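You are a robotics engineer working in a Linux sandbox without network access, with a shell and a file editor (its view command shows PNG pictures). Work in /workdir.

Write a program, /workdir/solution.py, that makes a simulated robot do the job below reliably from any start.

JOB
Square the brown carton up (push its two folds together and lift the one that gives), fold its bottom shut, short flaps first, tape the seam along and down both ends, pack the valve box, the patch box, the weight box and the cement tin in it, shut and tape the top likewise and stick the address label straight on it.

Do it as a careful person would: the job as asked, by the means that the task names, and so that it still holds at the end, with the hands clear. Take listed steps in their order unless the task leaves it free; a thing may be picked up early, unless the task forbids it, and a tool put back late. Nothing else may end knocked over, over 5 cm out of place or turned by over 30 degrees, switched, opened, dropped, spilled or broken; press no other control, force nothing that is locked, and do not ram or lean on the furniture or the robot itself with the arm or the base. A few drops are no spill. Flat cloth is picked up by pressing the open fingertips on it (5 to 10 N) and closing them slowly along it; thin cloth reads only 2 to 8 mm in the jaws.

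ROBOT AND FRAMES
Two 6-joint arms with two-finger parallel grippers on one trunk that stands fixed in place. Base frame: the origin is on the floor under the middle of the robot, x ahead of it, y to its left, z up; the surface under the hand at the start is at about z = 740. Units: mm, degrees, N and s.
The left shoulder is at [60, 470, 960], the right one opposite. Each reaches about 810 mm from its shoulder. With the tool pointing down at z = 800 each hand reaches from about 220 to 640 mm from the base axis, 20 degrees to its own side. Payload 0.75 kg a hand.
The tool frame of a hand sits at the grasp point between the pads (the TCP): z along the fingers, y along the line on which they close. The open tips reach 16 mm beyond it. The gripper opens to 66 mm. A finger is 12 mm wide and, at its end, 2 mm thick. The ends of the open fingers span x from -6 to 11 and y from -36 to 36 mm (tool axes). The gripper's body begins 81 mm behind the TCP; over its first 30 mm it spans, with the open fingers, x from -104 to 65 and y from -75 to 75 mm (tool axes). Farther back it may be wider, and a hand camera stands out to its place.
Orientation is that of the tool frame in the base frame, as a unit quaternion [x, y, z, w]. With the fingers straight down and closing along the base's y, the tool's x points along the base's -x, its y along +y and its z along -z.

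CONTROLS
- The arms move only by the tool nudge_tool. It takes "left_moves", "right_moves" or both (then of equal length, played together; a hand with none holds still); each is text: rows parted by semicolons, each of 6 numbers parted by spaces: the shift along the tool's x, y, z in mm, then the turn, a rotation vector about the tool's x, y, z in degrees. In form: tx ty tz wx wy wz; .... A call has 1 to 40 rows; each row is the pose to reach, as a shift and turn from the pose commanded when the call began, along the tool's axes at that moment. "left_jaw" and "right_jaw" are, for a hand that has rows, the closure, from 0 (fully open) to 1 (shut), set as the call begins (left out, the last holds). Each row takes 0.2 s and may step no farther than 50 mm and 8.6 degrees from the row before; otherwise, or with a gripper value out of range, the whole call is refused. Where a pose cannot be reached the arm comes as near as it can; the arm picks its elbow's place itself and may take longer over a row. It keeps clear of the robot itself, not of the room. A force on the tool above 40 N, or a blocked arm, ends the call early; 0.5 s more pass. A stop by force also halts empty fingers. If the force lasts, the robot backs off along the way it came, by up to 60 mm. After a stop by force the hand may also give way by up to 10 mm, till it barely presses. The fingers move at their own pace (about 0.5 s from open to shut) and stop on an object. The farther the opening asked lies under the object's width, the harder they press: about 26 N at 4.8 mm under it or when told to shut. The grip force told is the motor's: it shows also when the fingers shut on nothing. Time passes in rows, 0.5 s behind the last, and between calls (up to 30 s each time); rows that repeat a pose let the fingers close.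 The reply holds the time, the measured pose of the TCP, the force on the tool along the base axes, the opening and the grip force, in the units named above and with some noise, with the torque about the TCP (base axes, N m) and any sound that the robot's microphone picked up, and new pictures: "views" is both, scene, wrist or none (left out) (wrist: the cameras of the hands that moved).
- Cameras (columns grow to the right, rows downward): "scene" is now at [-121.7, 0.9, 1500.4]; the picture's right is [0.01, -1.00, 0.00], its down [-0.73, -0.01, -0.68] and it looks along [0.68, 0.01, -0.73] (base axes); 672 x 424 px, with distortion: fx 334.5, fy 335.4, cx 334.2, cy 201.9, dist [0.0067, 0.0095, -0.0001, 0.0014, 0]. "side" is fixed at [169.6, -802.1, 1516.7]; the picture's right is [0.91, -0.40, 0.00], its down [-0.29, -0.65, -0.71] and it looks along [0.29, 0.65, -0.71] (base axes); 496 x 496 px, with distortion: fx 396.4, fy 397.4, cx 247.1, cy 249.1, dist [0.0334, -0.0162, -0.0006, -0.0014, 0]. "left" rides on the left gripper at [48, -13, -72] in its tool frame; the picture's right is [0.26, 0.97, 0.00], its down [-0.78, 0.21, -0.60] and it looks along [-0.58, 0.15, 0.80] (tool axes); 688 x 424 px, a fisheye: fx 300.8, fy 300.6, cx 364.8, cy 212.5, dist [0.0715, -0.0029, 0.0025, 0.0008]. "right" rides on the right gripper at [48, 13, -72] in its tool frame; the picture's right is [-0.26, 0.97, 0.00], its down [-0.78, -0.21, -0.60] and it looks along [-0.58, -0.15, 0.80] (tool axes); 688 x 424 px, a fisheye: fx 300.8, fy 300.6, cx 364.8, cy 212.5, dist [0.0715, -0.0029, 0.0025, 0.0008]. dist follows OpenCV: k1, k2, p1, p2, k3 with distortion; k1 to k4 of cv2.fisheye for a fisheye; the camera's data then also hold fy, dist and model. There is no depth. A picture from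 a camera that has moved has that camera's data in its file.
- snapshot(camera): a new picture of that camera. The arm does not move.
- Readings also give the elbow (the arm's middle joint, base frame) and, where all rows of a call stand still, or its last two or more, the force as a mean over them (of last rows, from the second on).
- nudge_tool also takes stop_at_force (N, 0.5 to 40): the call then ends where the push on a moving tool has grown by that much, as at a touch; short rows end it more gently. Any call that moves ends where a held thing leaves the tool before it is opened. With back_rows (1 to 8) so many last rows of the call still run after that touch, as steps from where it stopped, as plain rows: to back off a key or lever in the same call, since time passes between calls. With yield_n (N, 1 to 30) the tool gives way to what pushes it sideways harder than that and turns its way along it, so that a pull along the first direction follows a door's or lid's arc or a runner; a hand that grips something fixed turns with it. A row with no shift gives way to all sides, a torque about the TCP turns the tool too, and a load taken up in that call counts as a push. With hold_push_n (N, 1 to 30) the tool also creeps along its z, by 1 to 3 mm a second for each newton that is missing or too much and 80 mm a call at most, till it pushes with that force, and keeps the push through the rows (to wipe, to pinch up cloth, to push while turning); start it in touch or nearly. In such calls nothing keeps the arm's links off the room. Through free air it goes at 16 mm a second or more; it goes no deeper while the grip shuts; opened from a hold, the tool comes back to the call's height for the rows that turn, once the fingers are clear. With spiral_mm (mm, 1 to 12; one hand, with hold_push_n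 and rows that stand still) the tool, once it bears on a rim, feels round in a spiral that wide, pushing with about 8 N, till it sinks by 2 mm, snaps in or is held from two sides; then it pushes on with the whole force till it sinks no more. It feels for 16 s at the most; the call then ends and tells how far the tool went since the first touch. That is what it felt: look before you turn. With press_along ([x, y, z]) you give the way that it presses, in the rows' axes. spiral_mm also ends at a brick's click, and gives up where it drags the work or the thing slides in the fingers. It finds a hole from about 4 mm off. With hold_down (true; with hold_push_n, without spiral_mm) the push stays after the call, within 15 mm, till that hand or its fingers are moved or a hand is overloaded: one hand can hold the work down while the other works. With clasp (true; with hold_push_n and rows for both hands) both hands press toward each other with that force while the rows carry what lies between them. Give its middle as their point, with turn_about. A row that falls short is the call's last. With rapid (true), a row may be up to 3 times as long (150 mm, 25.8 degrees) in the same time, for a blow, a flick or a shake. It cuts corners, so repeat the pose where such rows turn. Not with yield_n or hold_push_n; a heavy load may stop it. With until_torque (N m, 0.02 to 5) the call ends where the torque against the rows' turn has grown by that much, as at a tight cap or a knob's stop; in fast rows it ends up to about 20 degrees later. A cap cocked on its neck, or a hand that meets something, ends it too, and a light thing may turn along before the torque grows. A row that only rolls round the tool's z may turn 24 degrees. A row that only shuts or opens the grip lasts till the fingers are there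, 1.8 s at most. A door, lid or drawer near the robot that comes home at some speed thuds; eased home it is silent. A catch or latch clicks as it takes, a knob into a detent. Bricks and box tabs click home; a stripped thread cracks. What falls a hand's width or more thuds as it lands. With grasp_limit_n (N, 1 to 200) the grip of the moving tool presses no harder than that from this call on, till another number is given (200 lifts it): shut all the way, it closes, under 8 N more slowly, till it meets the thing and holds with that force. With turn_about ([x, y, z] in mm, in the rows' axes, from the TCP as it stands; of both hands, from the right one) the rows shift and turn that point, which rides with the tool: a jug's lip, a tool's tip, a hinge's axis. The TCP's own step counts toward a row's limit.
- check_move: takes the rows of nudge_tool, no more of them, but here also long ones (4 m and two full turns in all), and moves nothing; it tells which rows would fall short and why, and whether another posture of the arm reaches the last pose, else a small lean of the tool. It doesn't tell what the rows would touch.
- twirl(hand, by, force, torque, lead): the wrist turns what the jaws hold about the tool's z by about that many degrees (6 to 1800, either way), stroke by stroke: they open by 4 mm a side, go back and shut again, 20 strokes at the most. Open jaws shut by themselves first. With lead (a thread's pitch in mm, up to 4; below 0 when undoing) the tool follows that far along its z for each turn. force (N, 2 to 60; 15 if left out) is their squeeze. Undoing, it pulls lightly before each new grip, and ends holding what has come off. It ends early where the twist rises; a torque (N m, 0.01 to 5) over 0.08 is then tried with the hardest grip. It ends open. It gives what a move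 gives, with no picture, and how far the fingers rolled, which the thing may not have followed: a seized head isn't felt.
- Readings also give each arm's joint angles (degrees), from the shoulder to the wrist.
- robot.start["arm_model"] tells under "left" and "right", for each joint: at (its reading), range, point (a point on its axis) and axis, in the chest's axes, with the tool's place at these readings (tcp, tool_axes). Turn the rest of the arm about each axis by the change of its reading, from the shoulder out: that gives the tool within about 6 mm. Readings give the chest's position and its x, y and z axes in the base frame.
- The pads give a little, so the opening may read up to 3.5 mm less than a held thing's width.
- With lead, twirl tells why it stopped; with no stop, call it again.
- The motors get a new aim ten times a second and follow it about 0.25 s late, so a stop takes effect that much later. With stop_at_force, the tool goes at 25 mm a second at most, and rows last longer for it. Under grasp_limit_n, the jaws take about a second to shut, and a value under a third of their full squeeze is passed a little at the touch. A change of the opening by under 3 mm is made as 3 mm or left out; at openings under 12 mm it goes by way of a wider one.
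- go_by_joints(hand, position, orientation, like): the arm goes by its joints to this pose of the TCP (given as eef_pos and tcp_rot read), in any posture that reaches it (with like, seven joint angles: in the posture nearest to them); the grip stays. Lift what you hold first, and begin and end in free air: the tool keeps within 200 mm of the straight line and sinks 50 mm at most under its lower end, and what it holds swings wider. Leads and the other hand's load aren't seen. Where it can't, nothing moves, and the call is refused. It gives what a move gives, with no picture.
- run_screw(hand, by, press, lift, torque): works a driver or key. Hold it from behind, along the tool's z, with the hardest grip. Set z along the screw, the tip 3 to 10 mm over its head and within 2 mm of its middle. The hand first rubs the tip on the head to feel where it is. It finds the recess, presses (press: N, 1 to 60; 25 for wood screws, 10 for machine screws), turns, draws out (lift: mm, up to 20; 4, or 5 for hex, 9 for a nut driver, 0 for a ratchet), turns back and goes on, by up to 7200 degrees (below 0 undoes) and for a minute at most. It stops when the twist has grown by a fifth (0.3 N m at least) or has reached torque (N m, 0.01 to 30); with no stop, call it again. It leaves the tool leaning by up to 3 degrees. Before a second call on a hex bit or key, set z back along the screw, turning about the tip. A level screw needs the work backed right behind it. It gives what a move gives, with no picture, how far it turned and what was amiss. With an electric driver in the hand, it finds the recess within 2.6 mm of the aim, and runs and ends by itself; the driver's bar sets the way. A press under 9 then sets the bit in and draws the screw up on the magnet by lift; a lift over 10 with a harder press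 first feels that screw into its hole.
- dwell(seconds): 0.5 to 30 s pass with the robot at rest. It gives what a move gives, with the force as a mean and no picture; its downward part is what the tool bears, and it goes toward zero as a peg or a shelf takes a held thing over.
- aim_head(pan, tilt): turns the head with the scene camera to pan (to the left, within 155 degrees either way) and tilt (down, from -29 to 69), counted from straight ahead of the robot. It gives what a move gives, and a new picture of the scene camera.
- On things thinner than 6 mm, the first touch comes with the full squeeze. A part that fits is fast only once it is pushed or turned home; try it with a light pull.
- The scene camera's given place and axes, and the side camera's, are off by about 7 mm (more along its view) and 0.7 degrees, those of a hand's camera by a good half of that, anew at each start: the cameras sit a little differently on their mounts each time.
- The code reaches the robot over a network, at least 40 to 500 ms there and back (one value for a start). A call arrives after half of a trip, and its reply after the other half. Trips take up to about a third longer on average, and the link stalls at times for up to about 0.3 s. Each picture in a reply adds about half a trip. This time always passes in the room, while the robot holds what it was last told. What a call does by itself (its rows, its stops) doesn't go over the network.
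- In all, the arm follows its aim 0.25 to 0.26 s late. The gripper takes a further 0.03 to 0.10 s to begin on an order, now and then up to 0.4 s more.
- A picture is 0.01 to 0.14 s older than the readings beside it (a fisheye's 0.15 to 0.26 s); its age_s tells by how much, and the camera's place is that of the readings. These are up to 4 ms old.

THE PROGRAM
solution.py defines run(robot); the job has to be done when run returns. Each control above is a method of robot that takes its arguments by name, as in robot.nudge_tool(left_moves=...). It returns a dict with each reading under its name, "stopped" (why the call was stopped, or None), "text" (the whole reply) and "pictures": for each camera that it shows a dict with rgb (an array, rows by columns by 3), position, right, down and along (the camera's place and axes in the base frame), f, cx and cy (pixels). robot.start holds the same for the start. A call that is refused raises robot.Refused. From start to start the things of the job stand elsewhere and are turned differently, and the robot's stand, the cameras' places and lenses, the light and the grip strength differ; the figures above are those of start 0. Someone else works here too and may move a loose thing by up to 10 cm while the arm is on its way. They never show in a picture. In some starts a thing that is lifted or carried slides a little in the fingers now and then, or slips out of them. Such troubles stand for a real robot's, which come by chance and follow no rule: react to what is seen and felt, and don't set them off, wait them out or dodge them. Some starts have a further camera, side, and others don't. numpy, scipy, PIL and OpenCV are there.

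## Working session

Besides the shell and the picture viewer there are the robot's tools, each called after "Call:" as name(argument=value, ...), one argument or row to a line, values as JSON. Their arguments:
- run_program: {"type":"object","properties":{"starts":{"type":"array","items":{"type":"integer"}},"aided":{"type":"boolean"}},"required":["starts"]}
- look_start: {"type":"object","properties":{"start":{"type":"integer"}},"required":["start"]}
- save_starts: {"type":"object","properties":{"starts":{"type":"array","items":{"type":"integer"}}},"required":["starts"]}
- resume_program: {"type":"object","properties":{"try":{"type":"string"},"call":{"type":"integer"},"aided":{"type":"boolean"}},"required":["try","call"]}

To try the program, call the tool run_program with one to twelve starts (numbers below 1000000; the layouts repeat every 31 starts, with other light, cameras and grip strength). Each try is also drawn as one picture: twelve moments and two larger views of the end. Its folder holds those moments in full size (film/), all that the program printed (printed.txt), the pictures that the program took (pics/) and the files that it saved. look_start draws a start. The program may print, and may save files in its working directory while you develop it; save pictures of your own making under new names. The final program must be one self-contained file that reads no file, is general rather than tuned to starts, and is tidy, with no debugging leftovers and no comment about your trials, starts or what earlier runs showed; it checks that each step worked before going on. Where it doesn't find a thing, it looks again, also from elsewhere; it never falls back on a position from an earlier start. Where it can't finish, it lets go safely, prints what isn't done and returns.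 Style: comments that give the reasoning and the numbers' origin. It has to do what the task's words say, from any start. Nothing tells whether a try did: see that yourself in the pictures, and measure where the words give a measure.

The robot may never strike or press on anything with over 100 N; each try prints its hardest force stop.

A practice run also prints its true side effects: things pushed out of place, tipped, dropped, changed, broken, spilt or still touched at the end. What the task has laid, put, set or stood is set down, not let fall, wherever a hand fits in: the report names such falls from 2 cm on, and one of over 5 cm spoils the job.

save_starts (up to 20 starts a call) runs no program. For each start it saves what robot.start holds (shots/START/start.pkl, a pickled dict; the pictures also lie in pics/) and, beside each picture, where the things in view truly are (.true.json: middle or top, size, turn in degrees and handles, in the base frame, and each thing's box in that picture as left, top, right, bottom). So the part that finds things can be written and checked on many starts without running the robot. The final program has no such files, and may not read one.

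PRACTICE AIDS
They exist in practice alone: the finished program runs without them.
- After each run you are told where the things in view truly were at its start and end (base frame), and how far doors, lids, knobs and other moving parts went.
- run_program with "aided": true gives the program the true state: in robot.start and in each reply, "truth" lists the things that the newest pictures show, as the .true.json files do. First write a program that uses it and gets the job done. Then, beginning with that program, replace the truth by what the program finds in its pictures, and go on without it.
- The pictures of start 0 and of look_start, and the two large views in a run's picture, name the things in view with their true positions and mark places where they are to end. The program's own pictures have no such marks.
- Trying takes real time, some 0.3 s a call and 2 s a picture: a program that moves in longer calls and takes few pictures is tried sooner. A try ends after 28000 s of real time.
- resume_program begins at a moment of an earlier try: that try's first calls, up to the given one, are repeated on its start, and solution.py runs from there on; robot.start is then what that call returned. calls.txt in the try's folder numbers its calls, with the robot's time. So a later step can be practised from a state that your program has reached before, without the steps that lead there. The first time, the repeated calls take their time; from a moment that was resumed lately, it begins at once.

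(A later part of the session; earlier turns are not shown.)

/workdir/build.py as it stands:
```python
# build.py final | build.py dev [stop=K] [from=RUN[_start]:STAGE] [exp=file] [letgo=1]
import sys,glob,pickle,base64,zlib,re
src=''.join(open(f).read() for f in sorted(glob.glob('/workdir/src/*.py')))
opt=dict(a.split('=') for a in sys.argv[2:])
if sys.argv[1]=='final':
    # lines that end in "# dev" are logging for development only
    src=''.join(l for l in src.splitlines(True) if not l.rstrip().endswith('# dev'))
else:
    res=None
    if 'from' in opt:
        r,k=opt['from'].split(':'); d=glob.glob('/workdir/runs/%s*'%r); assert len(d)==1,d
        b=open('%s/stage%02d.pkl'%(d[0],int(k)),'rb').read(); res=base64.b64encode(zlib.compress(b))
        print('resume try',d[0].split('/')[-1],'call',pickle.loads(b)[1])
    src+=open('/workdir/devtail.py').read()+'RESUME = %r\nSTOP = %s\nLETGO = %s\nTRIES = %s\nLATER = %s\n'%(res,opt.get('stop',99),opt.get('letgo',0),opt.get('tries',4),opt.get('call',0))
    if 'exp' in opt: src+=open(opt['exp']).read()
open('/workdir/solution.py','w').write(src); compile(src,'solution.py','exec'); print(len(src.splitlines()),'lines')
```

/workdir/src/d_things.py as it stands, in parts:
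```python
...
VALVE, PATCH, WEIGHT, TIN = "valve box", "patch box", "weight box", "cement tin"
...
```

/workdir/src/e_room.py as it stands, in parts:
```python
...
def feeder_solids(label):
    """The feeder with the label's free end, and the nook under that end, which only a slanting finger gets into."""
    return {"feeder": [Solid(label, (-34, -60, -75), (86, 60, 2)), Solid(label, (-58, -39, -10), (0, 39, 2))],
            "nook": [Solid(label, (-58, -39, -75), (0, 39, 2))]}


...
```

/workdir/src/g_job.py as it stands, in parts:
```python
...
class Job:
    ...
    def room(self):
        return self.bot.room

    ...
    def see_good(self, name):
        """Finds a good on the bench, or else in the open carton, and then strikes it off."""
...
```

```bash
cd /workdir; sed -n 1868,1880p solution.py; sed -n 1,40p runs/130_start97/log.txt | cut -c1-230; echo; grep -n "tin\|again\|patch" runs/130_start88/log.txt | cut -c1-200 | head -30
```

```text
        bot.move({L: path[1]})
        bot.settle(L)
        # If the good has been moved since the look, a finger lands on it with over 20 mm still to go.
        bot.move({L: backed(path[2], 10)}, mm=12)
        log("descent lag %.1f" % arm.lag(path[2][:3, 2]), name)  # dev
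        if arm.lag(path[2][:3, 2]) > 7:
            raise Trouble(f"a finger has landed on the {name}")
        bot.move({L: path[2]}, mm=12)
        bot.settle(L)
        rep("at good", [L])  # dev
        del self.room.solids[name]
        # Enough for the heaviest good, and gentle on the boxes.
        bot.grip({L: 0}, 7, grasp_limit_n=15)
#34 === done 0 calibrate cpu 37 t None
#34 [-1.3  0.6 -0.6  4.4 -2.5  3.6 -3.9 -3.4 -0.9 -0.  -0.1 -0.1 -1.6  0.5  0.1  2.3 -1.4 -0.8  0.9 -0.8  2.8  0.2 -0.1 -0.1  8.5 -4.9  3.4  0.3  0.1  0.1]
#37 flat [ 432.  -124.8   21.5] 0.72 no carton in truth
#38 label [571.7   8.8] -31.2
#40 valve box (85, 48, 42) [327. -12.] 156 ('err', array([ 3., -7.]), -1, 0)
#42 patch box (80, 52, 32) [567.  125.4] -8 ('err', array([ 4. , -5.6]), -3, 0)
#44 weight box (70, 45, 34) [355.9 187.4] 113 ('err', array([ 6.9, -4.6]), 0, 0)
#46 cement tin (50, 50, 52) [459.3  34.6] -97 ('err', array([ 6.3, -5.4]), -2, 0)
#48 gun [ 599.3 -632.9  769. ] 19 1.0
#48 === done 1 find the things cpu 1 t None
#48 plan [380. -60.] 0 margin 25 front 260.0 340.0 [4.4 1.1] touch -25 14
#51 cement tin (50, 50, 52) [462.3  36.8] -97 ('err', array([ 9.3, -3.2]), -2, 0)
#54 descent lag -0.1 cement tin
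#56 at good l at [463.6  36.9 783.1] err [ 1.7 -0.9 -0.6] [-0.  -0.3  0.2] F [ 15.5 -14.4  -5.1] w 63.0
#57 gripped l at [462.3  37.5 781.6] err [ 0.4 -0.3 -2. ] [-0.1 -0.1  0.3] F [ 3.7 -4.8 -0.9] w 49.0
#62 put l at [459.7  91.8 782.3] err [0.1 0.8 1.6] [-0.2 -0.2  0.2] F [-0.3  0.5  7.9] w 49.0
#64 cement tin (50, 50, 52) [460.  90.] -97 ('err', array([ 7., 50.]), -2, 0)
#67 valve box (85, 48, 42) [334.   -8.8] 158 ('err', array([10. , -3.8]), 1, 0)
#70 descent lag -0.9 valve box
#72 at good l at [332.6  -8.5 772.7] err [-0.4 -0.  -1. ] [-0.  -0.   0.1] F [-6.5 15.1  3. ] w 60.0
#73 gripped l at [332.4  -9.8 773.8] err [-0.6 -1.4  0.1] [0.  0.3 0.2] F [-3.1  7.8  3.3] w 46.8
#78 put l at [325.5 283.5 775. ] err [ 1.5 -1.5  4.4] [-0.1 -0.6 -0.1] F [-2.7  2.6 20.1] w 47.0
#80 valve box (85, 48, 42) [325. 285.] 180 ('err', array([  1., 290.]), 23, 0)
#83 patch box (80, 52, 32) [572.1 127.7] -4 ('err', array([ 9.1, -3.3]), 1, 0)
#86 descent lag 1.2 patch box
#87 nudge_tool stopped in row 1 (left hand): the force on the tool passed its limit at 40 N (the readings  [-0.3, 1.1, 3.1] [5.3, 1.8, 6.8]
#87 PRINT again: a move was stopped in row 1 (left hand): the force on the tool passed its limit at 40 N (the readings are from after the stop); the commanded pose is now the measured one [('make_room', 1930), ('rearrange', 1921),
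#87 PRINT Trying again, as a move was stopped in row 1 (left hand): the force on the tool passed its limit at 40 N (the readings are from after the stop); the commanded pose is now the measured one.
#89 plan [380. -60.] 0 margin 25 front 260.0 340.0 [4.4 1.1] touch -25 14
#89 === done 2 make room cpu 4 t 152.3
#94 flat [ 432.1 -124.7   21.5] 0.72 no carton in truth
#94 margin -25.446511778179 83.06368894134853 21.527239401236773
#104 flat [404.  -66.9  12.8] 0.70 no carton in truth
#104 margin -4.75059667966309 24.952249169334028 12.828591625768473
#114 flat [376.4 -61.6   4.6] 0.68 no carton in truth
#114 margin 18.668448341379495 3.9472561133643738 4.621297371356232
#124 touch l at [375.3 -47.7 755.6] err [ 0.2 -2.   7.3] [-0.5 -0.5 -0.4] F [-10.8  17.2  10.3] w 65.0
#124 touch r at [ 413.6 -491.9  755.1] err [2.5 0.  3.6] [-0.2 -0.3 -0.1] F [-9.8  0.4 15. ] w 66.0
#134 push lag 21.5 z 0.4 [ 12.5 -22.9  -4.7] [-7.8 12.9 11.8]
#136 lifted K [ 391.5 -252.7  769.5] yaw 5.1 l_z 0.01 h_z -0.00 th 18 lb=0 rb=0 fb=0 kb=0 lt=0 rt=0

6:#42 patch box (80, 52, 32) [341.3 261.3] -35 ('err', array([-5.7,  3.3]), 3, 0)
8:#46 cement tin (50, 50, 52) [474.5  80.8] -78 ('err', array([-3.5,  7.8]), 54, 0)
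18:#67 cement tin (50, 50, 52) [470.3  75.9] -78 ('err', array([-7.7,  2.9]), 54, 0)
19:#70 descent lag 0.2 cement tin
23:#80 cement tin (50, 50, 52) [600. 195.] -78 ('err', array([122., 122.]), 54, 0)
166:#348 patch box (80, 52, 32) [338.3 261.7] -38 ('err', array([-8.7,  3.7]), 0, 0)
167:#351 descent lag -1.4 patch box
172:#367 patch box in carton (80, 52, 32) [ -37.2   35.4 -103. ] 1.1
173:#367 === done 11 pack the patch box cpu 1 t None
184:#395 cement tin (50, 50, 52) [596.6 198.7] -78 ('err', array([-10.4,   4.7]), 53, 0)
185:#398 descent lag -1.0 cement tin
190:#414 cement tin in carton (50, 50, 52) [ -36.1  -62.9 -103. ] 1.0
191:#414 === done 13 pack the cement tin cpu 1 t None
```

```bash
cd /workdir && cat > x_n.py <<'EOF'
def before(J):
    J.room.solids.update(feeder_solids(J.label))
    J.see_good(TIN)
EOF
sed -n 66,80p runs/129_start88/calls.txt | cut -c1-120; python3 build.py dev from=129_start88:2 call=74 exp=x_n.py tries=6 letgo=1
```

```text
66 136.0 s nudge_tool
67 136.4 s snapshot
68 138.3 s nudge_tool
69 139.7 s nudge_tool
70 141.3 s nudge_tool
71 142.5 s nudge_tool
72 147.5 s nudge_tool
73 151.8 s nudge_tool
74 153.2 s nudge_tool
75 153.6 s snapshot
76 157.7 s nudge_tool
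77 159.1 s nudge_tool
78 159.5 s snapshot
79 161.0 s nudge_tool
80 165.1 s nudge_tool
resume try 129_start88 call 48
2823 lines
```

Call:
resume_program(
  try="129_start88",
  call=74,
  aided=true,
)

```text
start 88: the program ran to its end; ended at 1473 s after 568 calls; force stops 0; side effects: none; picture: runs/131_start88/film.png
truly, at the start (base frame, mm): brown carton middle [438.0, -158.0, 742.0], turned -104.0 degrees; valve box middle [376.0, 105.0, 761.0], turned -75.0 degrees; brown carton inside top [395.0, -147.0, 828.0], turned -104.0 degrees; patch box middle [347.0, 258.0, 756.0], turned 142.0 degrees; weight box middle [529.0, 217.0, 757.0], turned 47.0 degrees; cement tin middle [478.0, 73.0, 766.0], turned -132.0 degrees; address label middle [585.0, 82.0, 815.0], turned -100.0 degrees; brown carton front bottom flap middle [347.0, -135.0, 742.0], turned to 0.0 degrees (shut 90.0, open 0.0); brown carton back bottom flap middle [306.0, -300.0, 752.0], turned to 0.0 degrees (shut 90.0, open 0.0); brown carton left bottom flap middle [360.0, -102.0, 749.0], turned to 0.0 degrees (shut 90.0, open 0.0); brown carton back wall middle [397.0, -323.0, 752.0], turned to 178.0 degrees (shut 90.0, open 0.0); brown carton left wall middle [447.0, -124.0, 749.0], turned to 2.0 degrees (shut 90.0, open 0.0); brown carton right bottom flap middle [301.0, -335.0, 745.0], turned to -0.0 degrees (shut 90.0, open 0.0); brown carton right wall middle [388.0, -357.0, 745.0], turned to 2.0 degrees (shut 90.0, open 0.0); brown carton front top flap middle [529.0, -181.0, 742.0], turned to 0.0 degrees (shut 90.0, open 0.0); brown carton left top flap middle [534.0, -146.0, 749.0], turned to 0.0 degrees (shut 90.0, open 0.0)
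truly, at the end (base frame, mm): brown carton middle [476.0, -130.0, 792.0], turned -52.0 degrees; valve box middle [479.0, -199.0, 768.0], turned -55.0 degrees; brown carton inside top [407.0, -184.0, 748.0], turned -52.0 degrees; weight box middle [415.0, -131.0, 764.0], turned -52.0 degrees; cement tin middle [417.0, -252.0, 773.0], turned -166.0 degrees; address label middle [445.0, -165.0, 845.0], turned -142.0 degrees; brown carton right top flap middle [456.0, -247.0, 839.0], turned to 90.0 degrees (shut 90.0, open 0.0); brown carton back top flap middle [374.0, -212.0, 843.0], turned to 90.1 degrees (shut 90.0, open 0.0); brown carton front top flap middle [442.0, -157.0, 843.0], turned to 90.3 degrees (shut 90.0, open 0.0); brown carton right wall middle [482.0, -280.0, 792.0], turned to 89.4 degrees (shut 90.0, open 0.0)
truly, parts that move: brown carton front bottom flap turns from 90 (shut) to 0 (open) degrees: 0 at the start, 0 to 90.3 on the way, 90 at the end; brown carton back bottom flap turns from 90 (shut) to 0 (open) degrees: 0 at the start, -1.8 to 90.3 on the way, 90 at the end; brown carton left bottom flap turns from 90 (shut) to 0 (open) degrees: 0 at the start, 0 to 110.8 on the way, 89.7 at the end; brown carton back wall turns from 90 (shut) to 0 (open) degrees: 178 at the start, 46.7 to 178 on the way, 90.6 at the end; brown carton left wall turns from 90 (shut) to 0 (open) degrees: 2 at the start, 2 to 133.3 on the way, 89.4 at the end; brown carton right bottom flap turns from 90 (shut) to 0 (open) degrees: -0 at the start, -0 to 117.6 on the way, 89.7 at the end; brown carton right wall turns from 90 (shut) to 0 (open) degrees: 2 at the start, 2 to 133.3 on the way, 89.4 at the end; brown carton front top flap turns from 90 (shut) to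 0 (open) degrees: 0 at the start, -2.1 to 90.3 on the way, 90.3 at the end
reached step 21
```

```bash
cd /workdir && grep -n "tin\|again\|at good\|gripped" runs/131_start88/log.txt | cut -c1-200 | head -30; python3 sheet.py 131 88
```

```text
1:#79 cement tin (50, 50, 52) [515.4 108.3] 1 ('err', array([-9.6,  7.3]), -38, 0)
6:#90 at good l at [419.  165.7 773.2] err [ 0.3 -0.6 -0.4] [ 0.1 -0.2 -0.2] F [-4.8  5.   3.6] w 60.9
7:#91 gripped l at [417.8 164.3 772.8] err [-0.9 -2.  -0.9] [ 0. -0. -0.] F [-6.9  5.6  2.8] w 46.6
145:#353 at good l at [424.7 163.5 775. ] err [ 4.5 -3.1  2.4] [-0.5 -0.8  0.4] F [ 4.9 -1.9  5.5] w 60.9
146:#354 gripped l at [423.2 163.  773.6] err [ 2.9 -3.6  1. ] [-0.6 -0.7  0.1] F [-1.8  2.4  5.1] w 47.1
154:#375 at good l at [336.1 262.7 763.5] err [-2.   1.  -3.5] [ 0.4  0.2 -0.1] F [ 8.4 -7.9 -7.9] w 64.9
155:#376 gripped l at [336.5 264.2 764.1] err [-1.6  2.4 -2.9] [ 0.1  0.3 -0.1] F [ 1.8 -2.  -0.2] w 50.6
163:#400 at good l at [517.4 222.  763.1] err [-2.3  2.5 -3.9] [0.1 0.4 0.2] F [-18.9   9.6   3.8] w 58.5
164:#401 gripped l at [518.8 221.9 764. ] err [-0.9  2.4 -3. ] [0.1 0.2 0.3] F [-6.4  2.9  4.9] w 44.4
170:#417 cement tin (50, 50, 52) [514.8 104.3] 1 ('err', array([-10.2,   3.3]), -38, 0)
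171:#420 descent lag 0.0 cement tin
172:#422 at good l at [514.  105.1 782.5] err [ 1.  -0.1 -0.1] [-0.  -0.   0.2] F [-12.4   9.9   4.8] w 63.4
173:#423 gripped l at [517.5 108.  782.7] err [4.5 2.7 0. ] [-0.  -0.2  0.6] F [-13.7  13.5   3.5] w 49.5
176:#439 cement tin in carton (50, 50, 52) [ -37.2  -61.5 -103. ] 0.6
177:#439 === done 13 pack the cement tin cpu 1 t None
```

View /workdir/v/a.png

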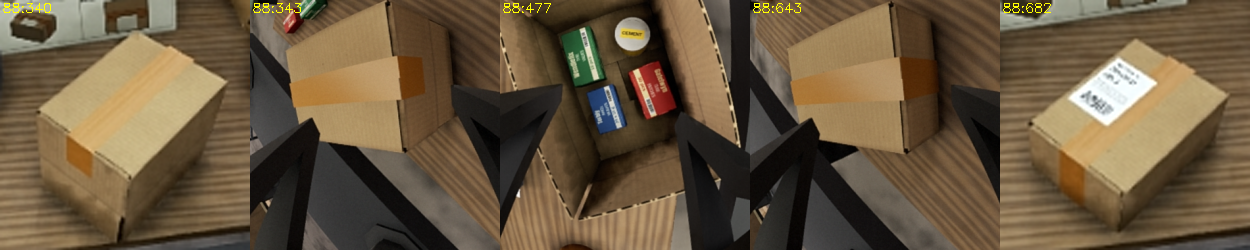

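```bash
cd /workdir && cat sheet.py; sed -n 340,352p runs/131_start88/calls.txt | cut -c1-100; sed -n 168,178p runs/131_start88/log.txt | cut -c1-200
```

```text
# sheet.py RUN starts... : per start: bottom tape (head, far end), contents, top tape far end, end picture
import sys,glob,json,cv2,numpy as np,os
run=sys.argv[1]; rows=[]
def proj(j,p):
    d=np.array(p)-j['position']; return j['cx']+j['f']*(d@j['right'])/(d@j['along']), j['cy']+j['f']*(d@j['down'])/(d@j['along'])
def head(f,p,half=62):
    j=json.load(open(f[:-3]+'json')); u,v=[int(x) for x in proj(j,p)]
    return cv2.resize(cv2.imread(f)[v-half:v+half,u-half:u+half],(250,250),interpolation=cv2.INTER_CUBIC)
def hand(f):
    return cv2.resize(cv2.imread(f)[0:380,170:550],(250,250),interpolation=cv2.INTER_AREA)
for s in sys.argv[2:]:
    P=sorted(glob.glob(f'runs/{run}_start{s}/pics/*.png'),key=lambda f:int(os.path.basename(f).split('_')[0]))
    cam=[os.path.basename(f)[:-4].split('_')[1] for f in P]; num=[int(os.path.basename(f).split('_')[0]) for f in P]
    chk=[k for k in range(2,len(P)) if cam[k-2:k+1]==['scene','scene','right'] and num[k-1]==num[k-2]+1 and num[k]>100]
    lefts=[k for k in range(len(P)) if cam[k]=='left' and chk and chk[0]<k<chk[-1]]
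    b=[k for k in chk if k<lefts[0]][-1]; t=chk[-1]
    ims=[head(P[b-1],(385,-182,850)),hand(P[b]),hand(P[lefts[-1]]),hand(P[t]),head(P[-1],(400,-182,800),55)]
    for im,k in zip(ims,(b-1,b,lefts[-1],t,-1)): cv2.putText(im,f'{s}:{num[k]}',(2,12),0,0.45,(0,255,255),1)
    rows.append(np.hstack(ims))
cv2.imwrite('v/a.png',np.vstack(rows))
340 773.4 s snapshot
341 776.3 s nudge_tool
342 777.4 s nudge_tool
343 777.8 s snapshot
344 780.0 s nudge_tool
345 782.0 s go_by_joints
346 786.0 s nudge_tool
347 787.7 s nudge_tool
348 788.2 s snapshot
349 790.1 s nudge_tool
350 791.4 s nudge_tool
351 793.0 s nudge_tool
352 794.2 s nudge_tool
#411 === done 12 pack the weight box cpu 1 t None
#414 standing [353.  -55.1  16.6   0.9   1.9  -1.2  -1.6   2.7] 0.59 no carton in truth
#417 cement tin (50, 50, 52) [514.8 104.3] 1 ('err', array([-10.2,   3.3]), -38, 0)
#420 descent lag 0.0 cement tin
#422 at good l at [514.  105.1 782.5] err [ 1.  -0.1 -0.1] [-0.  -0.   0.2] F [-12.4   9.9   4.8] w 63.4
#423 gripped l at [517.5 108.  782.7] err [4.5 2.7 0. ] [-0.  -0.2  0.6] F [-13.7  13.5   3.5] w 49.5
#430 lowered 0 lag 1.7 [ 4.  -4.3  3.4]
#432 put l at [ 339.  -114.1  796.5] err [-2.4 -1.   3.2] [-0.5 -0.1 -0.2] F [0.9 0.3 8.4] w 49.3
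#439 cement tin in carton (50, 50, 52) [ -37.2  -61.5 -103. ] 0.6
#439 === done 13 pack the cement tin cpu 1 t None
#442 standing [350.5 -53.9  18.1   0.2   2.9  -1.9  -0.2   3.3] 0.58 no carton in truth
```

```bash
cd /workdir && python3 build.py final && python3 lint.py; cp solution.py final_132.py; cp -r src src_132; grep -n "log(\|rep(\|kt(\|pickle\|Spy\|open(\|# dev\|traceback" solution.py; grep -n -i "start [0-9]\|run [0-9]\|trial\|earlier\|truth" solution.py; sed -n 1,40p solution.py
```

```text
2649 lines
264:        r, g, b = np.moveaxis(np.log(self.rgb.astype(np.float32) + 4), 2, 0)
1939:    def pry_open(self):
2002:            self.flat, self.opened = self.pry_open(), True
"""Squares up, tapes, packs and labels a carton with two soft arms and no force sensor.

The arms and cameras are first calibrated against each other. Things are found by fitting models of them to the
pictures. Touch is felt as the distance by which a hand trails its aim. Job.steps lists the work; each step
checks what it has done, and after trouble it is begun again from how things then are.
"""
import contextlib
import functools
import heapq
import itertools
import math
import re

import cv2
import numpy as np
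from scipy import ndimage
from scipy.optimize import least_squares
from scipy.spatial.transform import Rotation

L, R = "left", "right"
X, Y, Z = np.eye(3)
TABLE = 740.0


class Trouble(Exception):
    """A step did not do what it should."""


# ---------------------------------------------------------------- geometry (mm, degrees, 4 x 4 poses)

def vec(*a):
    return np.array(a, float)


def norm(v):
    return float(np.linalg.norm(v))


def unit(v):
    return np.asarray(v, float) / norm(v)
```

Call:
run_program(
  starts=[98,99,100,101,102,103],
)

```text
start 98: the program ran to its end; ended at 1279 s after 626 calls; force stops 0; side effects: none; picture: runs/132_start98/film.png
truly, at the start (base frame, mm): brown carton middle [440.0, -115.0, 742.0], turned -90.0 degrees; valve box middle [324.0, 154.0, 761.0], turned 171.0 degrees; brown carton inside top [395.0, -115.0, 828.0], turned -90.0 degrees; patch box middle [458.0, 202.0, 756.0], turned -142.0 degrees; weight box middle [332.0, 277.0, 757.0], turned -118.0 degrees; cement tin middle [459.0, 62.0, 766.0], turned -36.0 degrees; address label middle [555.0, 130.0, 815.0], turned -90.0 degrees; label feeder middle [581.0, 130.0, 777.0], turned -90.0 degrees; spare tape roll middle [470.0, 350.0, 764.0], turned -90.0 degrees; brown carton left bottom flap middle [350.0, -80.0, 749.0], turned to 0.0 degrees (shut 90.0, open 0.0); brown carton left wall middle [440.0, -80.0, 749.0], turned to 2.0 degrees (shut 90.0, open 0.0); brown carton front bottom flap middle [346.0, -115.0, 742.0], turned to 0.0 degrees (shut 90.0, open 0.0); brown carton left top flap middle [530.0, -80.0, 749.0], turned to 0.0 degrees (shut 90.0, open 0.0); brown carton front top flap middle [534.0, -115.0, 742.0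], turned to 0.0 degrees (shut 90.0, open 0.0); brown carton back bottom flap middle [346.0, -285.0, 752.0], turned to 0.0 degrees (shut 90.0, open 0.0); brown carton right bottom flap middle [350.0, -320.0, 745.0], turned to -0.0 degrees (shut 90.0, open 0.0)
truly, at the end (base frame, mm): brown carton middle [470.0, -135.0, 792.0], turned -53.0 degrees; valve box middle [468.0, -210.0, 768.0], turned -54.0 degrees; brown carton inside top [401.0, -187.0, 748.0], turned -53.0 degrees; patch box middle [348.0, -188.0, 763.0], turned 130.0 degrees; weight box middle [412.0, -138.0, 764.0], turned 129.0 degrees; cement tin middle [407.0, -260.0, 773.0], turned 11.0 degrees; address label middle [439.0, -167.0, 845.0], turned -143.0 degrees; brown carton right top flap middle [449.0, -252.0, 839.0], turned to 90.0 degrees (shut 90.0, open 0.0); brown carton back top flap middle [369.0, -217.0, 843.0], turned to 90.1 degrees (shut 90.0, open 0.0); brown carton front top flap middle [435.0, -161.0, 843.0], turned to 90.3 degrees (shut 90.0, open 0.0); brown carton right wall middle [476.0, -286.0, 792.0], turned to 88.3 degrees (shut 90.0, open 0.0)
truly, parts that move: brown carton left bottom flap turns from 90 (shut) to 0 (open) degrees: 0 at the start, 0 to 113.4 on the way, 89.7 at the end; brown carton left wall turns from 90 (shut) to 0 (open) degrees: 2 at the start, 2 to 133.7 on the way, 88.3 at the end; brown carton front bottom flap turns from 90 (shut) to 0 (open) degrees: 0 at the start, 0 to 90.3 on the way, 90 at the end; brown carton left top flap turns from 90 (shut) to 0 (open) degrees: 0 at the start, 0 to 115.4 on the way, 90 at the end; brown carton front top flap turns from 90 (shut) to 0 (open) degrees: 0 at the start, -0.6 to 90.3 on the way,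 90.3 at the end; brown carton back bottom flap turns from 90 (shut) to 0 (open) degrees: 0 at the start, -0.2 to 90.3 on the way, 90 at the end; brown carton right bottom flap turns from 90 (shut) to 0 (open) degrees: -0 at the start, -0 to 120 on the way, 89.7 at the end; brown carton right wall turns from 90 (shut) to 0 (open) degrees: 2 at the start, 2 to 133.7 on the way, 88.3 at the end
Done: the carton is packed, taped and labelled.

start 99: the program ran to its end; ended at 1341 s after 667 calls; force stops 1, the hardest at 44 N; side effects: depot label is still touched; picture: runs/132_start99/film.png
truly, at the start (base frame, mm): brown carton middle [427.0, -146.0, 742.0], turned -83.0 degrees; valve box middle [343.0, 107.0, 761.0], turned -166.0 degrees; brown carton inside top [383.0, -151.0, 828.0], turned -83.0 degrees; patch box middle [340.0, 273.0, 756.0], turned -163.0 degrees; weight box middle [475.0, 225.0, 757.0], turned -69.0 degrees; cement tin middle [481.0, 63.0, 766.0], turned -106.0 degrees; address label middle [588.0, 80.0, 815.0], turned -115.0 degrees; brown carton left bottom flap middle [334.0, -122.0, 749.0], turned to 0.0 degrees (shut 90.0, open 0.0); brown carton front bottom flap middle [334.0, -157.0, 742.0], turned to 0.0 degrees (shut 90.0, open 0.0); brown carton left wall middle [423.0, -111.0, 749.0], turned to 2.0 degrees (shut 90.0, open 0.0); brown carton back bottom flap middle [353.0, -326.0, 752.0], turned to 0.0 degrees (shut 90.0, open 0.0); brown carton back wall middle [446.0, -315.0, 752.0], turned to 178.0 degrees (shut 90.0, open 0.0); brown carton left top flap middle [512.0, -101.0, 749.0], turned to 0.0 degrees (shut 90.0, open 0.0); brown carton front top flap middle [520.0, -136.0, 742.0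], turned to 0.0 degrees (shut 90.0, open 0.0); brown carton back top flap middle [540.0, -304.0, 752.0], turned to 0.0 degrees (shut 90.0, open 0.0); spare tape roll middle [470.0, 350.0, 764.0], turned -90.0 degrees
truly, at the end (base frame, mm): brown carton middle [457.0, -141.0, 792.0], turned -54.0 degrees; valve box middle [453.0, -217.0, 768.0], turned 121.0 degrees; brown carton inside top [387.0, -192.0, 748.0], turned -54.0 degrees; patch box middle [336.0, -183.0, 763.0], turned 128.0 degrees; weight box middle [401.0, -141.0, 764.0], turned 127.0 degrees; cement tin middle [391.0, -253.0, 773.0], turned -96.0 degrees; address label middle [465.0, 227.0, 1425.0], turned -154.0 degrees; brown carton right top flap middle [434.0, -258.0, 839.0], turned to 90.0 degrees (shut 90.0, open 0.0); brown carton back top flap middle [354.0, -221.0, 843.0], turned to 90.2 degrees (shut 90.0, open 0.0); brown carton front top flap middle [422.0, -166.0, 843.0], turned to 90.3 degrees (shut 90.0, open 0.0)
truly, parts that move: brown carton left bottom flap turns from 90 (shut) to 0 (open) degrees: 0 at the start, 0 to 113.3 on the way, 89.7 at the end; brown carton front bottom flap turns from 90 (shut) to 0 (open) degrees: 0 at the start, -1.5 to 90.3 on the way, 90 at the end; brown carton left wall turns from 90 (shut) to 0 (open) degrees: 2 at the start, 2 to 135 on the way, 88.7 at the end; brown carton back bottom flap turns from 90 (shut) to 0 (open) degrees: 0 at the start, -1.5 to 90.3 on the way, 90 at the end; brown carton back wall turns from 90 (shut) to 0 (open) degrees: 178 at the start, 45 to 178 on the way, 91.3 at the end; brown carton left top flap turns from 90 (shut) to 0 (open) degrees: 0 at the start, 0 to 116.4 on the way, 90 at the end; brown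 carton front top flap turns from 90 (shut) to 0 (open) degrees: 0 at the start, -2 to 90.3 on the way, 90.3 at the end; brown carton back top flap turns from 90 (shut) to 0 (open) degrees: 0 at the start, 0 to 90.3 on the way, 90.2 at the end
Trying again, as a move was stopped in row 3 (left hand): the force on the tool passed its limit at 44 N (the readings are from after the stop); the commanded pose is now the measured one.
Trying again, as go_by_joints was refused: it found no way there; nothing moved.
Trying again, as go_by_joints was refused: it found no way there; nothing moved.
Trying again, as go_by_joints was refused: it found no way there; nothing moved.
Trying again, as go_by_joints was refused: it found no way there; nothing moved.
Trying again, as go_by_joints was refused: it found no way there; nothing moved.
Stopped, as go_by_joints was refused: it found no way there; nothing moved. Not done: stick the label on; check the label.

start 100: the program ran to its end; ended at 1319 s after 602 calls; force stops 0; side effects: none; picture: runs/132_start100/film.png
truly, at the start (base frame, mm): brown carton middle [415.0, -142.0, 742.0], turned -58.0 degrees; valve box middle [355.0, 113.0, 761.0], turned 5.0 degrees; brown carton inside top [377.0, -166.0, 828.0], turned -58.0 degrees; patch box middle [330.0, 277.0, 756.0], turned 165.0 degrees; weight box middle [483.0, 198.0, 757.0], turned -177.0 degrees; cement tin middle [462.0, 103.0, 766.0], turned -95.0 degrees; address label middle [577.0, 112.0, 815.0], turned -98.0 degrees; brown carton left bottom flap middle [320.0, -160.0, 749.0], turned to 0.0 degrees (shut 90.0, open 0.0); brown carton left wall middle [396.0, -112.0, 749.0], turned to 2.0 degrees (shut 90.0, open 0.0); brown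 carton front bottom flap middle [335.0, -192.0, 742.0], turned to 0.0 degrees (shut 90.0, open 0.0); brown carton left top flap middle [473.0, -65.0, 749.0], turned to 0.0 degrees (shut 90.0, open 0.0); brown carton front top flap middle [495.0, -93.0, 742.0], turned to 0.0 degrees (shut 90.0, open 0.0); brown carton back bottom flap middle [424.0, -336.0, 752.0], turned to 0.0 degrees (shut 90.0, open 0.0); brown carton back wall middle [504.0, -287.0, 752.0], turned to 178.0 degrees (shut 90.0, open 0.0); brown carton right bottom flap middle [446.0, -364.0, 745.0], turned to -0.0 degrees (shut 90.0, open 0.0); brown carton right wall middle [523.0, -317.0, 745.0], turned to 2.0 degrees (shut 90.0, open 0.0)
truly, at the end (base frame, mm): brown carton middle [464.0, -126.0, 792.0], turned -52.0 degrees; valve box middle [459.0, -201.0, 768.0], turned -54.0 degrees; brown carton inside top [395.0, -179.0, 748.0], turned -52.0 degrees; patch box middle [343.0, -176.0, 763.0], turned 129.0 degrees; weight box middle [408.0, -132.0, 764.0], turned 128.0 degrees; cement tin middle [397.0, -245.0, 773.0], turned -84.0 degrees; address label middle [430.0, -161.0, 845.0], turned -142.0 degrees; brown carton right top flap middle [444.0, -244.0, 839.0], turned to 90.0 degrees (shut 90.0, open 0.0); brown carton back top flap middle [363.0, -209.0, 843.0], turned to 90.2 degrees (shut 90.0, open 0.0); brown carton front top flap middle [429.0, -152.0, 843.0], turned to 90.3 degrees (shut 90.0, open 0.0); brown carton right wall middle [471.0, -277.0, 792.0], turned to 88.4 degrees (shut 90.0, open 0.0)
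truly, parts that move: brown carton left bottom flap turns from 90 (shut) to 0 (open) degrees: 0 at the start, 0 to 112.1 on the way, 89.7 at the end; brown carton left wall turns from 90 (shut) to 0 (open) degrees: 2 at the start, 2 to 135 on the way, 88.4 at the end; brown carton front bottom flap turns from 90 (shut) to 0 (open) degrees: 0 at the start, -0.3 to 90.3 on the way, 90 at the end; brown carton left top flap turns from 90 (shut) to 0 (open) degrees: 0 at the start, 0 to 116.2 on the way, 90 at the end; brown carton front top flap turns from 90 (shut) to 0 (open) degrees: 0 at the start, -0.8 to 90.3 on the way, 90.3 at the end; brown carton back bottom flap turns from 90 (shut) to 0 (open) degrees: 0 at the start, -0.9 to 90.3 on the way, 90 at the end; brown carton back wall turns from 90 (shut) to 0 (open) degrees: 178 at the start, 45 to 178 on the way, 91.6 at the end; brown carton right bottom flap turns from 90 (shut) to 0 (open) degrees: -0 at the start, -0.1 to 119.6 on the way, 89.7 at the end
Done: the carton is packed, taped and labelled.

start 101: the program ran to its end; ended at 1263 s after 580 calls; force stops 0; side effects: none; picture: runs/132_start101/film.png
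truly, at the start (base frame, mm): brown carton middle [393.0, -13.0, 742.0], turned -90.0 degrees; valve box middle [305.0, 192.0, 761.0], turned -29.0 degrees; brown carton inside top [349.0, -13.0, 828.0], turned -90.0 degrees; patch box middle [346.0, 364.0, 756.0], turned -57.0 degrees; weight box middle [446.0, 322.0, 757.0], turned -13.0 degrees; cement tin middle [467.0, 174.0, 766.0], turned -117.0 degrees; address label middle [568.0, 277.0, 815.0], turned -107.0 degrees; brown carton left wall middle [394.0, 22.0, 749.0], turned to 2.0 degrees (shut 90.0, open 0.0); brown carton left bottom flap middle [304.0, 23.0, 749.0], turned to 0.0 degrees (shut 90.0, open 0.0); brown carton front bottom flap middle [300.0, -12.0, 742.0], turned to 0.0 degrees (shut 90.0, open 0.0); brown carton left top flap middle [484.0, 21.0, 749.0], turned to 0.0 degrees (shut 90.0, open 0.0); brown carton front top flap middle [487.0, -14.0, 742.0], turned to 0.0 degrees (shut 90.0, open 0.0); brown carton back wall middle [392.0, -183.0, 752.0], turned to 178.0 degrees (shut 90.0, open 0.0); brown carton back bottom flap middle [298.0, -182.0, 752.0], turned to 0.0 degrees (shut 90.0, open 0.0); brown carton right wall middle [392.0, -218.0, 745.0], turned to 2.0 degrees (shut 90.0, open 0.0); brown carton back top flap middle [486.0, -184.0, 752.0], turned to 0.0 degrees (shut 90.0, open 0.0)
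truly, at the end (base frame, mm): brown carton middle [457.0, -139.0, 792.0], turned -53.0 degrees; valve box middle [454.0, -212.0, 768.0], turned 124.0 degrees; brown carton inside top [388.0, -191.0, 748.0], turned -53.0 degrees; patch box middle [338.0, -191.0, 763.0], turned 128.0 degrees; weight box middle [402.0, -146.0, 763.0], turned -54.0 degrees; cement tin middle [393.0, -261.0, 773.0], turned -166.0 degrees; address label middle [427.0, -170.0, 845.0], turned -143.0 degrees; brown carton right top flap middle [436.0, -257.0, 839.0], turned to 90.0 degrees (shut 90.0, open 0.0); brown carton back top flap middle [356.0, -221.0, 843.0], turned to 90.1 degrees (shut 90.0, open 0.0); brown carton front top flap middle [423.0, -165.0, 843.0], turned to 90.3 degrees (shut 90.0, open 0.0); brown carton right wall middle [463.0, -291.0, 792.0], turned to 88.0 degrees (shut 90.0, open 0.0)
truly, parts that move: brown carton left wall turns from 90 (shut) to 0 (open) degrees: 2 at the start, 2 to 132.7 on the way, 88 at the end; brown carton left bottom flap turns from 90 (shut) to 0 (open) degrees: 0 at the start, 0 to 112.6 on the way, 89.7 at the end; brown carton front bottom flap turns from 90 (shut) to 0 (open) degrees: 0 at the start, 0 to 90.3 on the way, 90 at the end; brown carton left top flap turns from 90 (shut) to 0 (open) degrees: 0 at the start, 0 to 112.2 on the way, 90 at the end; brown carton front top flap turns from 90 (shut) to 0 (open) degrees: 0 at the start, -0.5 to 90.3 on the way, 90.3 at the end; brown carton back wall turns from 90 (shut) to 0 (open) degrees: 178 at the start, 47.3 to 178 on the way, 92 at the end; brown carton back bottom flap turns from 90 (shut) to 0 (open) degrees: 0 at the start, -0.6 to 90.3 on the way, 90 at the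 end; brown carton right wall turns from 90 (shut) to 0 (open) degrees: 2 at the start, 2 to 132.7 on the way, 88 at the end
Done: the carton is packed, taped and labelled.

start 102: the program ran to its end; ended at 1413 s after 716 calls; force stops 4, the hardest at 49 N; side effects: none; picture: runs/132_start102/film.png
truly, at the start (base frame, mm): brown carton middle [529.0, -229.0, 742.0], turned -84.0 degrees; valve box middle [310.0, -60.0, 761.0], turned 78.0 degrees; brown carton inside top [485.0, -234.0, 828.0], turned -84.0 degrees; patch box middle [429.0, 111.0, 756.0], turned -107.0 degrees; weight box middle [335.0, 157.0, 757.0], turned 112.0 degrees; cement tin middle [447.0, -13.0, 766.0], turned -66.0 degrees; address label middle [557.0, 59.0, 815.0], turned -108.0 degrees; brown carton left bottom flap middle [436.0, -204.0, 749.0], turned to 0.0 degrees (shut 90.0, open 0.0); brown carton front bottom flap middle [436.0, -239.0, 742.0], turned to 0.0 degrees (shut 90.0, open 0.0); label feeder middle [581.0, 51.0, 777.0], turned -108.0 degrees; brown carton left wall middle [525.0, -194.0, 749.0], turned to 2.0 degrees (shut 90.0, open 0.0); spare tape roll middle [470.0, 250.0, 764.0], turned -90.0 degrees; brown carton back bottom flap middle [453.0, -408.0, 752.0], turned to 0.0 degrees (shut 90.0, open 0.0); brown carton right bottom flap middle [461.0, -442.0, 745.0], turned to -0.0 degrees (shut 90.0, open 0.0); brown carton left top flap middle [615.0, -185.0, 749.0], turned to 0.0 degrees (shut 90.0, open 0.0); brown carton back wall middle [547.0, -398.0, 752.0], turned to 178.0 degrees (shut 90.0, open 0.0)
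truly, at the end (base frame, mm): brown carton middle [469.0, -133.0, 792.0], turned -54.0 degrees; valve box middle [464.0, -207.0, 768.0], turned 123.0 degrees; brown carton inside top [399.0, -184.0, 748.0], turned -54.0 degrees; patch box middle [342.0, -175.0, 763.0], turned -59.0 degrees; weight box middle [416.0, -134.0, 764.0], turned 127.0 degrees; cement tin middle [403.0, -251.0, 773.0], turned -52.0 degrees; address label middle [439.0, -165.0, 845.0], turned -144.0 degrees; brown carton right top flap middle [445.0, -251.0, 839.0], turned to 90.0 degrees (shut 90.0, open 0.0); brown carton back top flap middle [367.0, -215.0, 843.0], turned to 90.1 degrees (shut 90.0, open 0.0); brown carton front top flap middle [434.0, -159.0, 843.0], turned to 90.3 degrees (shut 90.0, open 0.0); brown carton right wall middle [472.0, -286.0, 792.0], turned to 87.8 degrees (shut 90.0, open 0.0); brown carton left top flap middle [356.0, -122.0, 839.0], turned to 90.0 degrees (shut 90.0, open 0.0)
truly, parts that move: brown carton left bottom flap turns from 90 (shut) to 0 (open) degrees: 0 at the start, 0 to 114.7 on the way, 89.7 at the end; brown carton front bottom flap turns from 90 (shut) to 0 (open) degrees: 0 at the start, 0 to 90.3 on the way, 90 at the end; brown carton left wall turns from 90 (shut) to 0 (open) degrees: 2 at the start, 2 to 133.9 on the way, 87.8 at the end; brown carton back bottom flap turns from 90 (shut) to 0 (open) degrees: 0 at the start, -1.1 to 90.3 on the way, 90 at the end; brown carton right bottom flap turns from 90 (shut) to 0 (open) degrees: -0 at the start, -0.1 to 120.6 on the way, 89.7 at the end; brown carton left top flap turns from 90 (shut) to 0 (open) degrees: 0 at the start, -0.1 to 119.5 on the way, 90 at the end; brown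 carton back wall turns from 90 (shut) to 0 (open) degrees: 178 at the start, 46.1 to 178 on the way, 92.2 at the end; brown carton back top flap turns from 90 (shut) to 0 (open) degrees: 0 at the start, 0 to 90.3 on the way, 90.1 at the end
Trying again, as a move was stopped in row 2 (left hand): the force on the tool passed its limit at 49 N (the readings are from after the stop); the commanded pose is now the measured one.
Trying again, as a move was stopped in row 2 (left hand): the force on the tool passed its limit at 43 N (the readings are from after the stop); the commanded pose is now the measured one.
Trying again, as a move was stopped in row 2 (left hand): the force on the tool passed its limit at 42 N (the readings are from after the stop); the commanded pose is now the measured one.
Trying again, as a move was stopped in row 1 (left hand): the force on the tool passed its limit at 40 N (the readings are from after the stop); the commanded pose is now the measured one.
Done: the carton is packed, taped and labelled.

start 103: the program ran to its end; ended at 1268 s after 605 calls; force stops 0; side effects: none; picture: runs/132_start103/film.png
truly, at the start (base frame, mm): brown carton middle [490.0, -65.0, 742.0], turned -90.0 degrees; valve box middle [385.0, 150.0, 761.0], turned -4.0 degrees; brown carton inside top [445.0, -65.0, 828.0], turned -90.0 degrees; patch box middle [337.0, 284.0, 756.0], turned 94.0 degrees; weight box middle [511.0, 264.0, 757.0], turned -49.0 degrees; cement tin middle [504.0, 172.0, 766.0], turned -24.0 degrees; address label middle [605.0, 180.0, 815.0], turned -90.0 degrees; spare tape roll middle [520.0, 400.0, 764.0], turned -90.0 degrees; brown carton front bottom flap middle [396.0, -65.0, 742.0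], turned to 0.0 degrees (shut 90.0, open 0.0); brown carton left bottom flap middle [400.0, -30.0, 749.0], turned to 0.0 degrees (shut 90.0, open 0.0); label feeder middle [631.0, 180.0, 777.0], turned -90.0 degrees; brown carton back bottom flap middle [396.0, -235.0, 752.0], turned to 0.0 degrees (shut 90.0, open 0.0); brown carton left wall middle [490.0, -30.0, 749.0], turned to 2.0 degrees (shut 90.0, open 0.0); brown carton back wall middle [490.0, -235.0, 752.0], turned to 178.0 degrees (shut 90.0, open 0.0); brown carton left top flap middle [580.0, -30.0, 749.0], turned to 0.0 degrees (shut 90.0, open 0.0); brown carton front top flap middle [584.0, -65.0, 742.0], turned to 0.0 degrees (shut 90.0, open 0.0)
truly, at the end (base frame, mm): brown carton middle [487.0, -110.0, 792.0], turned -51.0 degrees; valve box middle [489.0, -188.0, 768.0], turned 127.0 degrees; brown carton inside top [419.0, -164.0, 748.0], turned -51.0 degrees; patch box middle [369.0, -173.0, 762.0], turned -48.0 degrees; weight box middle [430.0, -120.0, 763.0], turned -51.0 degrees; cement tin middle [429.0, -237.0, 773.0], turned -44.0 degrees; address label middle [457.0, -145.0, 845.0], turned -141.0 degrees; brown carton right top flap middle [469.0, -228.0, 839.0], turned to 90.0 degrees (shut 90.0, open 0.0); brown carton back top flap middle [387.0, -194.0, 843.0], turned to 90.2 degrees (shut 90.0, open 0.0); brown carton front top flap middle [453.0, -137.0, 843.0], turned to 90.3 degrees (shut 90.0, open 0.0); brown carton right wall middle [496.0, -261.0, 792.0], turned to 88.7 degrees (shut 90.0, open 0.0)
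truly, parts that move: brown carton front bottom flap turns from 90 (shut) to 0 (open) degrees: 0 at the start, 0 to 90.3 on the way, 90 at the end; brown carton left bottom flap turns from 90 (shut) to 0 (open) degrees: 0 at the start, 0 to 108.2 on the way, 89.7 at the end; brown carton back bottom flap turns from 90 (shut) to 0 (open) degrees: 0 at the start, -0.2 to 90.3 on the way, 90 at the end; brown carton left wall turns from 90 (shut) to 0 (open) degrees: 2 at the start, 2 to 135 on the way, 88.7 at the end; brown carton back wall turns from 90 (shut) to 0 (open) degrees: 178 at the start, 45 to 178 on the way, 91.3 at the end; brown carton left top flap turns from 90 (shut) to 0 (open) degrees: 0 at the start, 0 to 115.7 on the way, 90 at the end; brown carton front top flap turns from 90 (shut) to 0 (open) degrees: 0 at the start, -2.2 to 90.3 on the way, 90.3 at the end; brown carton back top flap turns from 90 (shut) to 0 (open) degrees: 0 at the start, -0.7 to 90.3 on the way, 90.2 at the end
Done: the carton is packed, taped and labelled.
```

```bash
cd /workdir; ls runs/132_start99 runs/132_start99/film; ls runs/132_start99/pics/*.png | tail -8; tail -45 runs/132_start99/calls.txt | cut -c1-200
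```

```text
runs/132_start99:
calls.txt
film
film.png
pics
printed.txt
solution.py

runs/132_start99/film:
00_0s.png
01_77s.png
02_160s.png
03_368s.png
04_547s.png
05_689s.png
06_773s.png
07_891s.png
08_1026s.png
09_1239s.png
10_1265s.png
11_1341s.png
runs/132_start99/pics/636_scene.png
runs/132_start99/pics/639_scene.png
runs/132_start99/pics/640_scene.png
runs/132_start99/pics/643_right.png
runs/132_start99/pics/646_scene.png
runs/132_start99/pics/648_scene.png
runs/132_start99/pics/651_left.png
runs/132_start99/pics/703_scene.png
617 1283.3 s nudge_tool
618 1288.5 s nudge_tool
619 1289.4 s nudge_tool
620 1298.2 s nudge_tool
621 1300.6 s nudge_tool
622 1301.9 s nudge_tool
623 1302.8 s nudge_tool
624 1304.1 s nudge_tool
625 1304.9 s nudge_tool
626 1305.7 s nudge_tool
627 1306.7 s nudge_tool
628 1308.1 s nudge_tool
629 1308.9 s nudge_tool
630 1310.1 s nudge_tool
631 1311.0 s nudge_tool
632 1311.8 s nudge_tool
633 1312.8 s nudge_tool
634 1314.2 s nudge_tool
635 1315.0 s nudge_tool
636 1316.2 s nudge_tool
637 1317.0 s nudge_tool
638 1317.9 s nudge_tool
639 1318.8 s nudge_tool
640 1320.1 s nudge_tool
641 1321.0 s nudge_tool
642 1322.2 s nudge_tool
643 1323.0 s nudge_tool
644 1323.8 s nudge_tool
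645 1324.8 s nudge_tool
646 1326.1 s nudge_tool
647 1326.9 s nudge_tool
648 1328.1 s nudge_tool
649 1329.0 s nudge_tool
650 1329.8 s nudge_tool
651 1330.7 s nudge_tool
652 1332.1 s nudge_tool
653 1332.9 s nudge_tool
654 1334.2 s nudge_tool
655 1335.0 s nudge_tool
656 1337.1 s nudge_tool
657 1337.2 s snapshot
658 1338.6 s nudge_tool
659 1339.4 s nudge_tool
660 1340.6 s nudge_tool
661 1341.4 s nudge_tool
```

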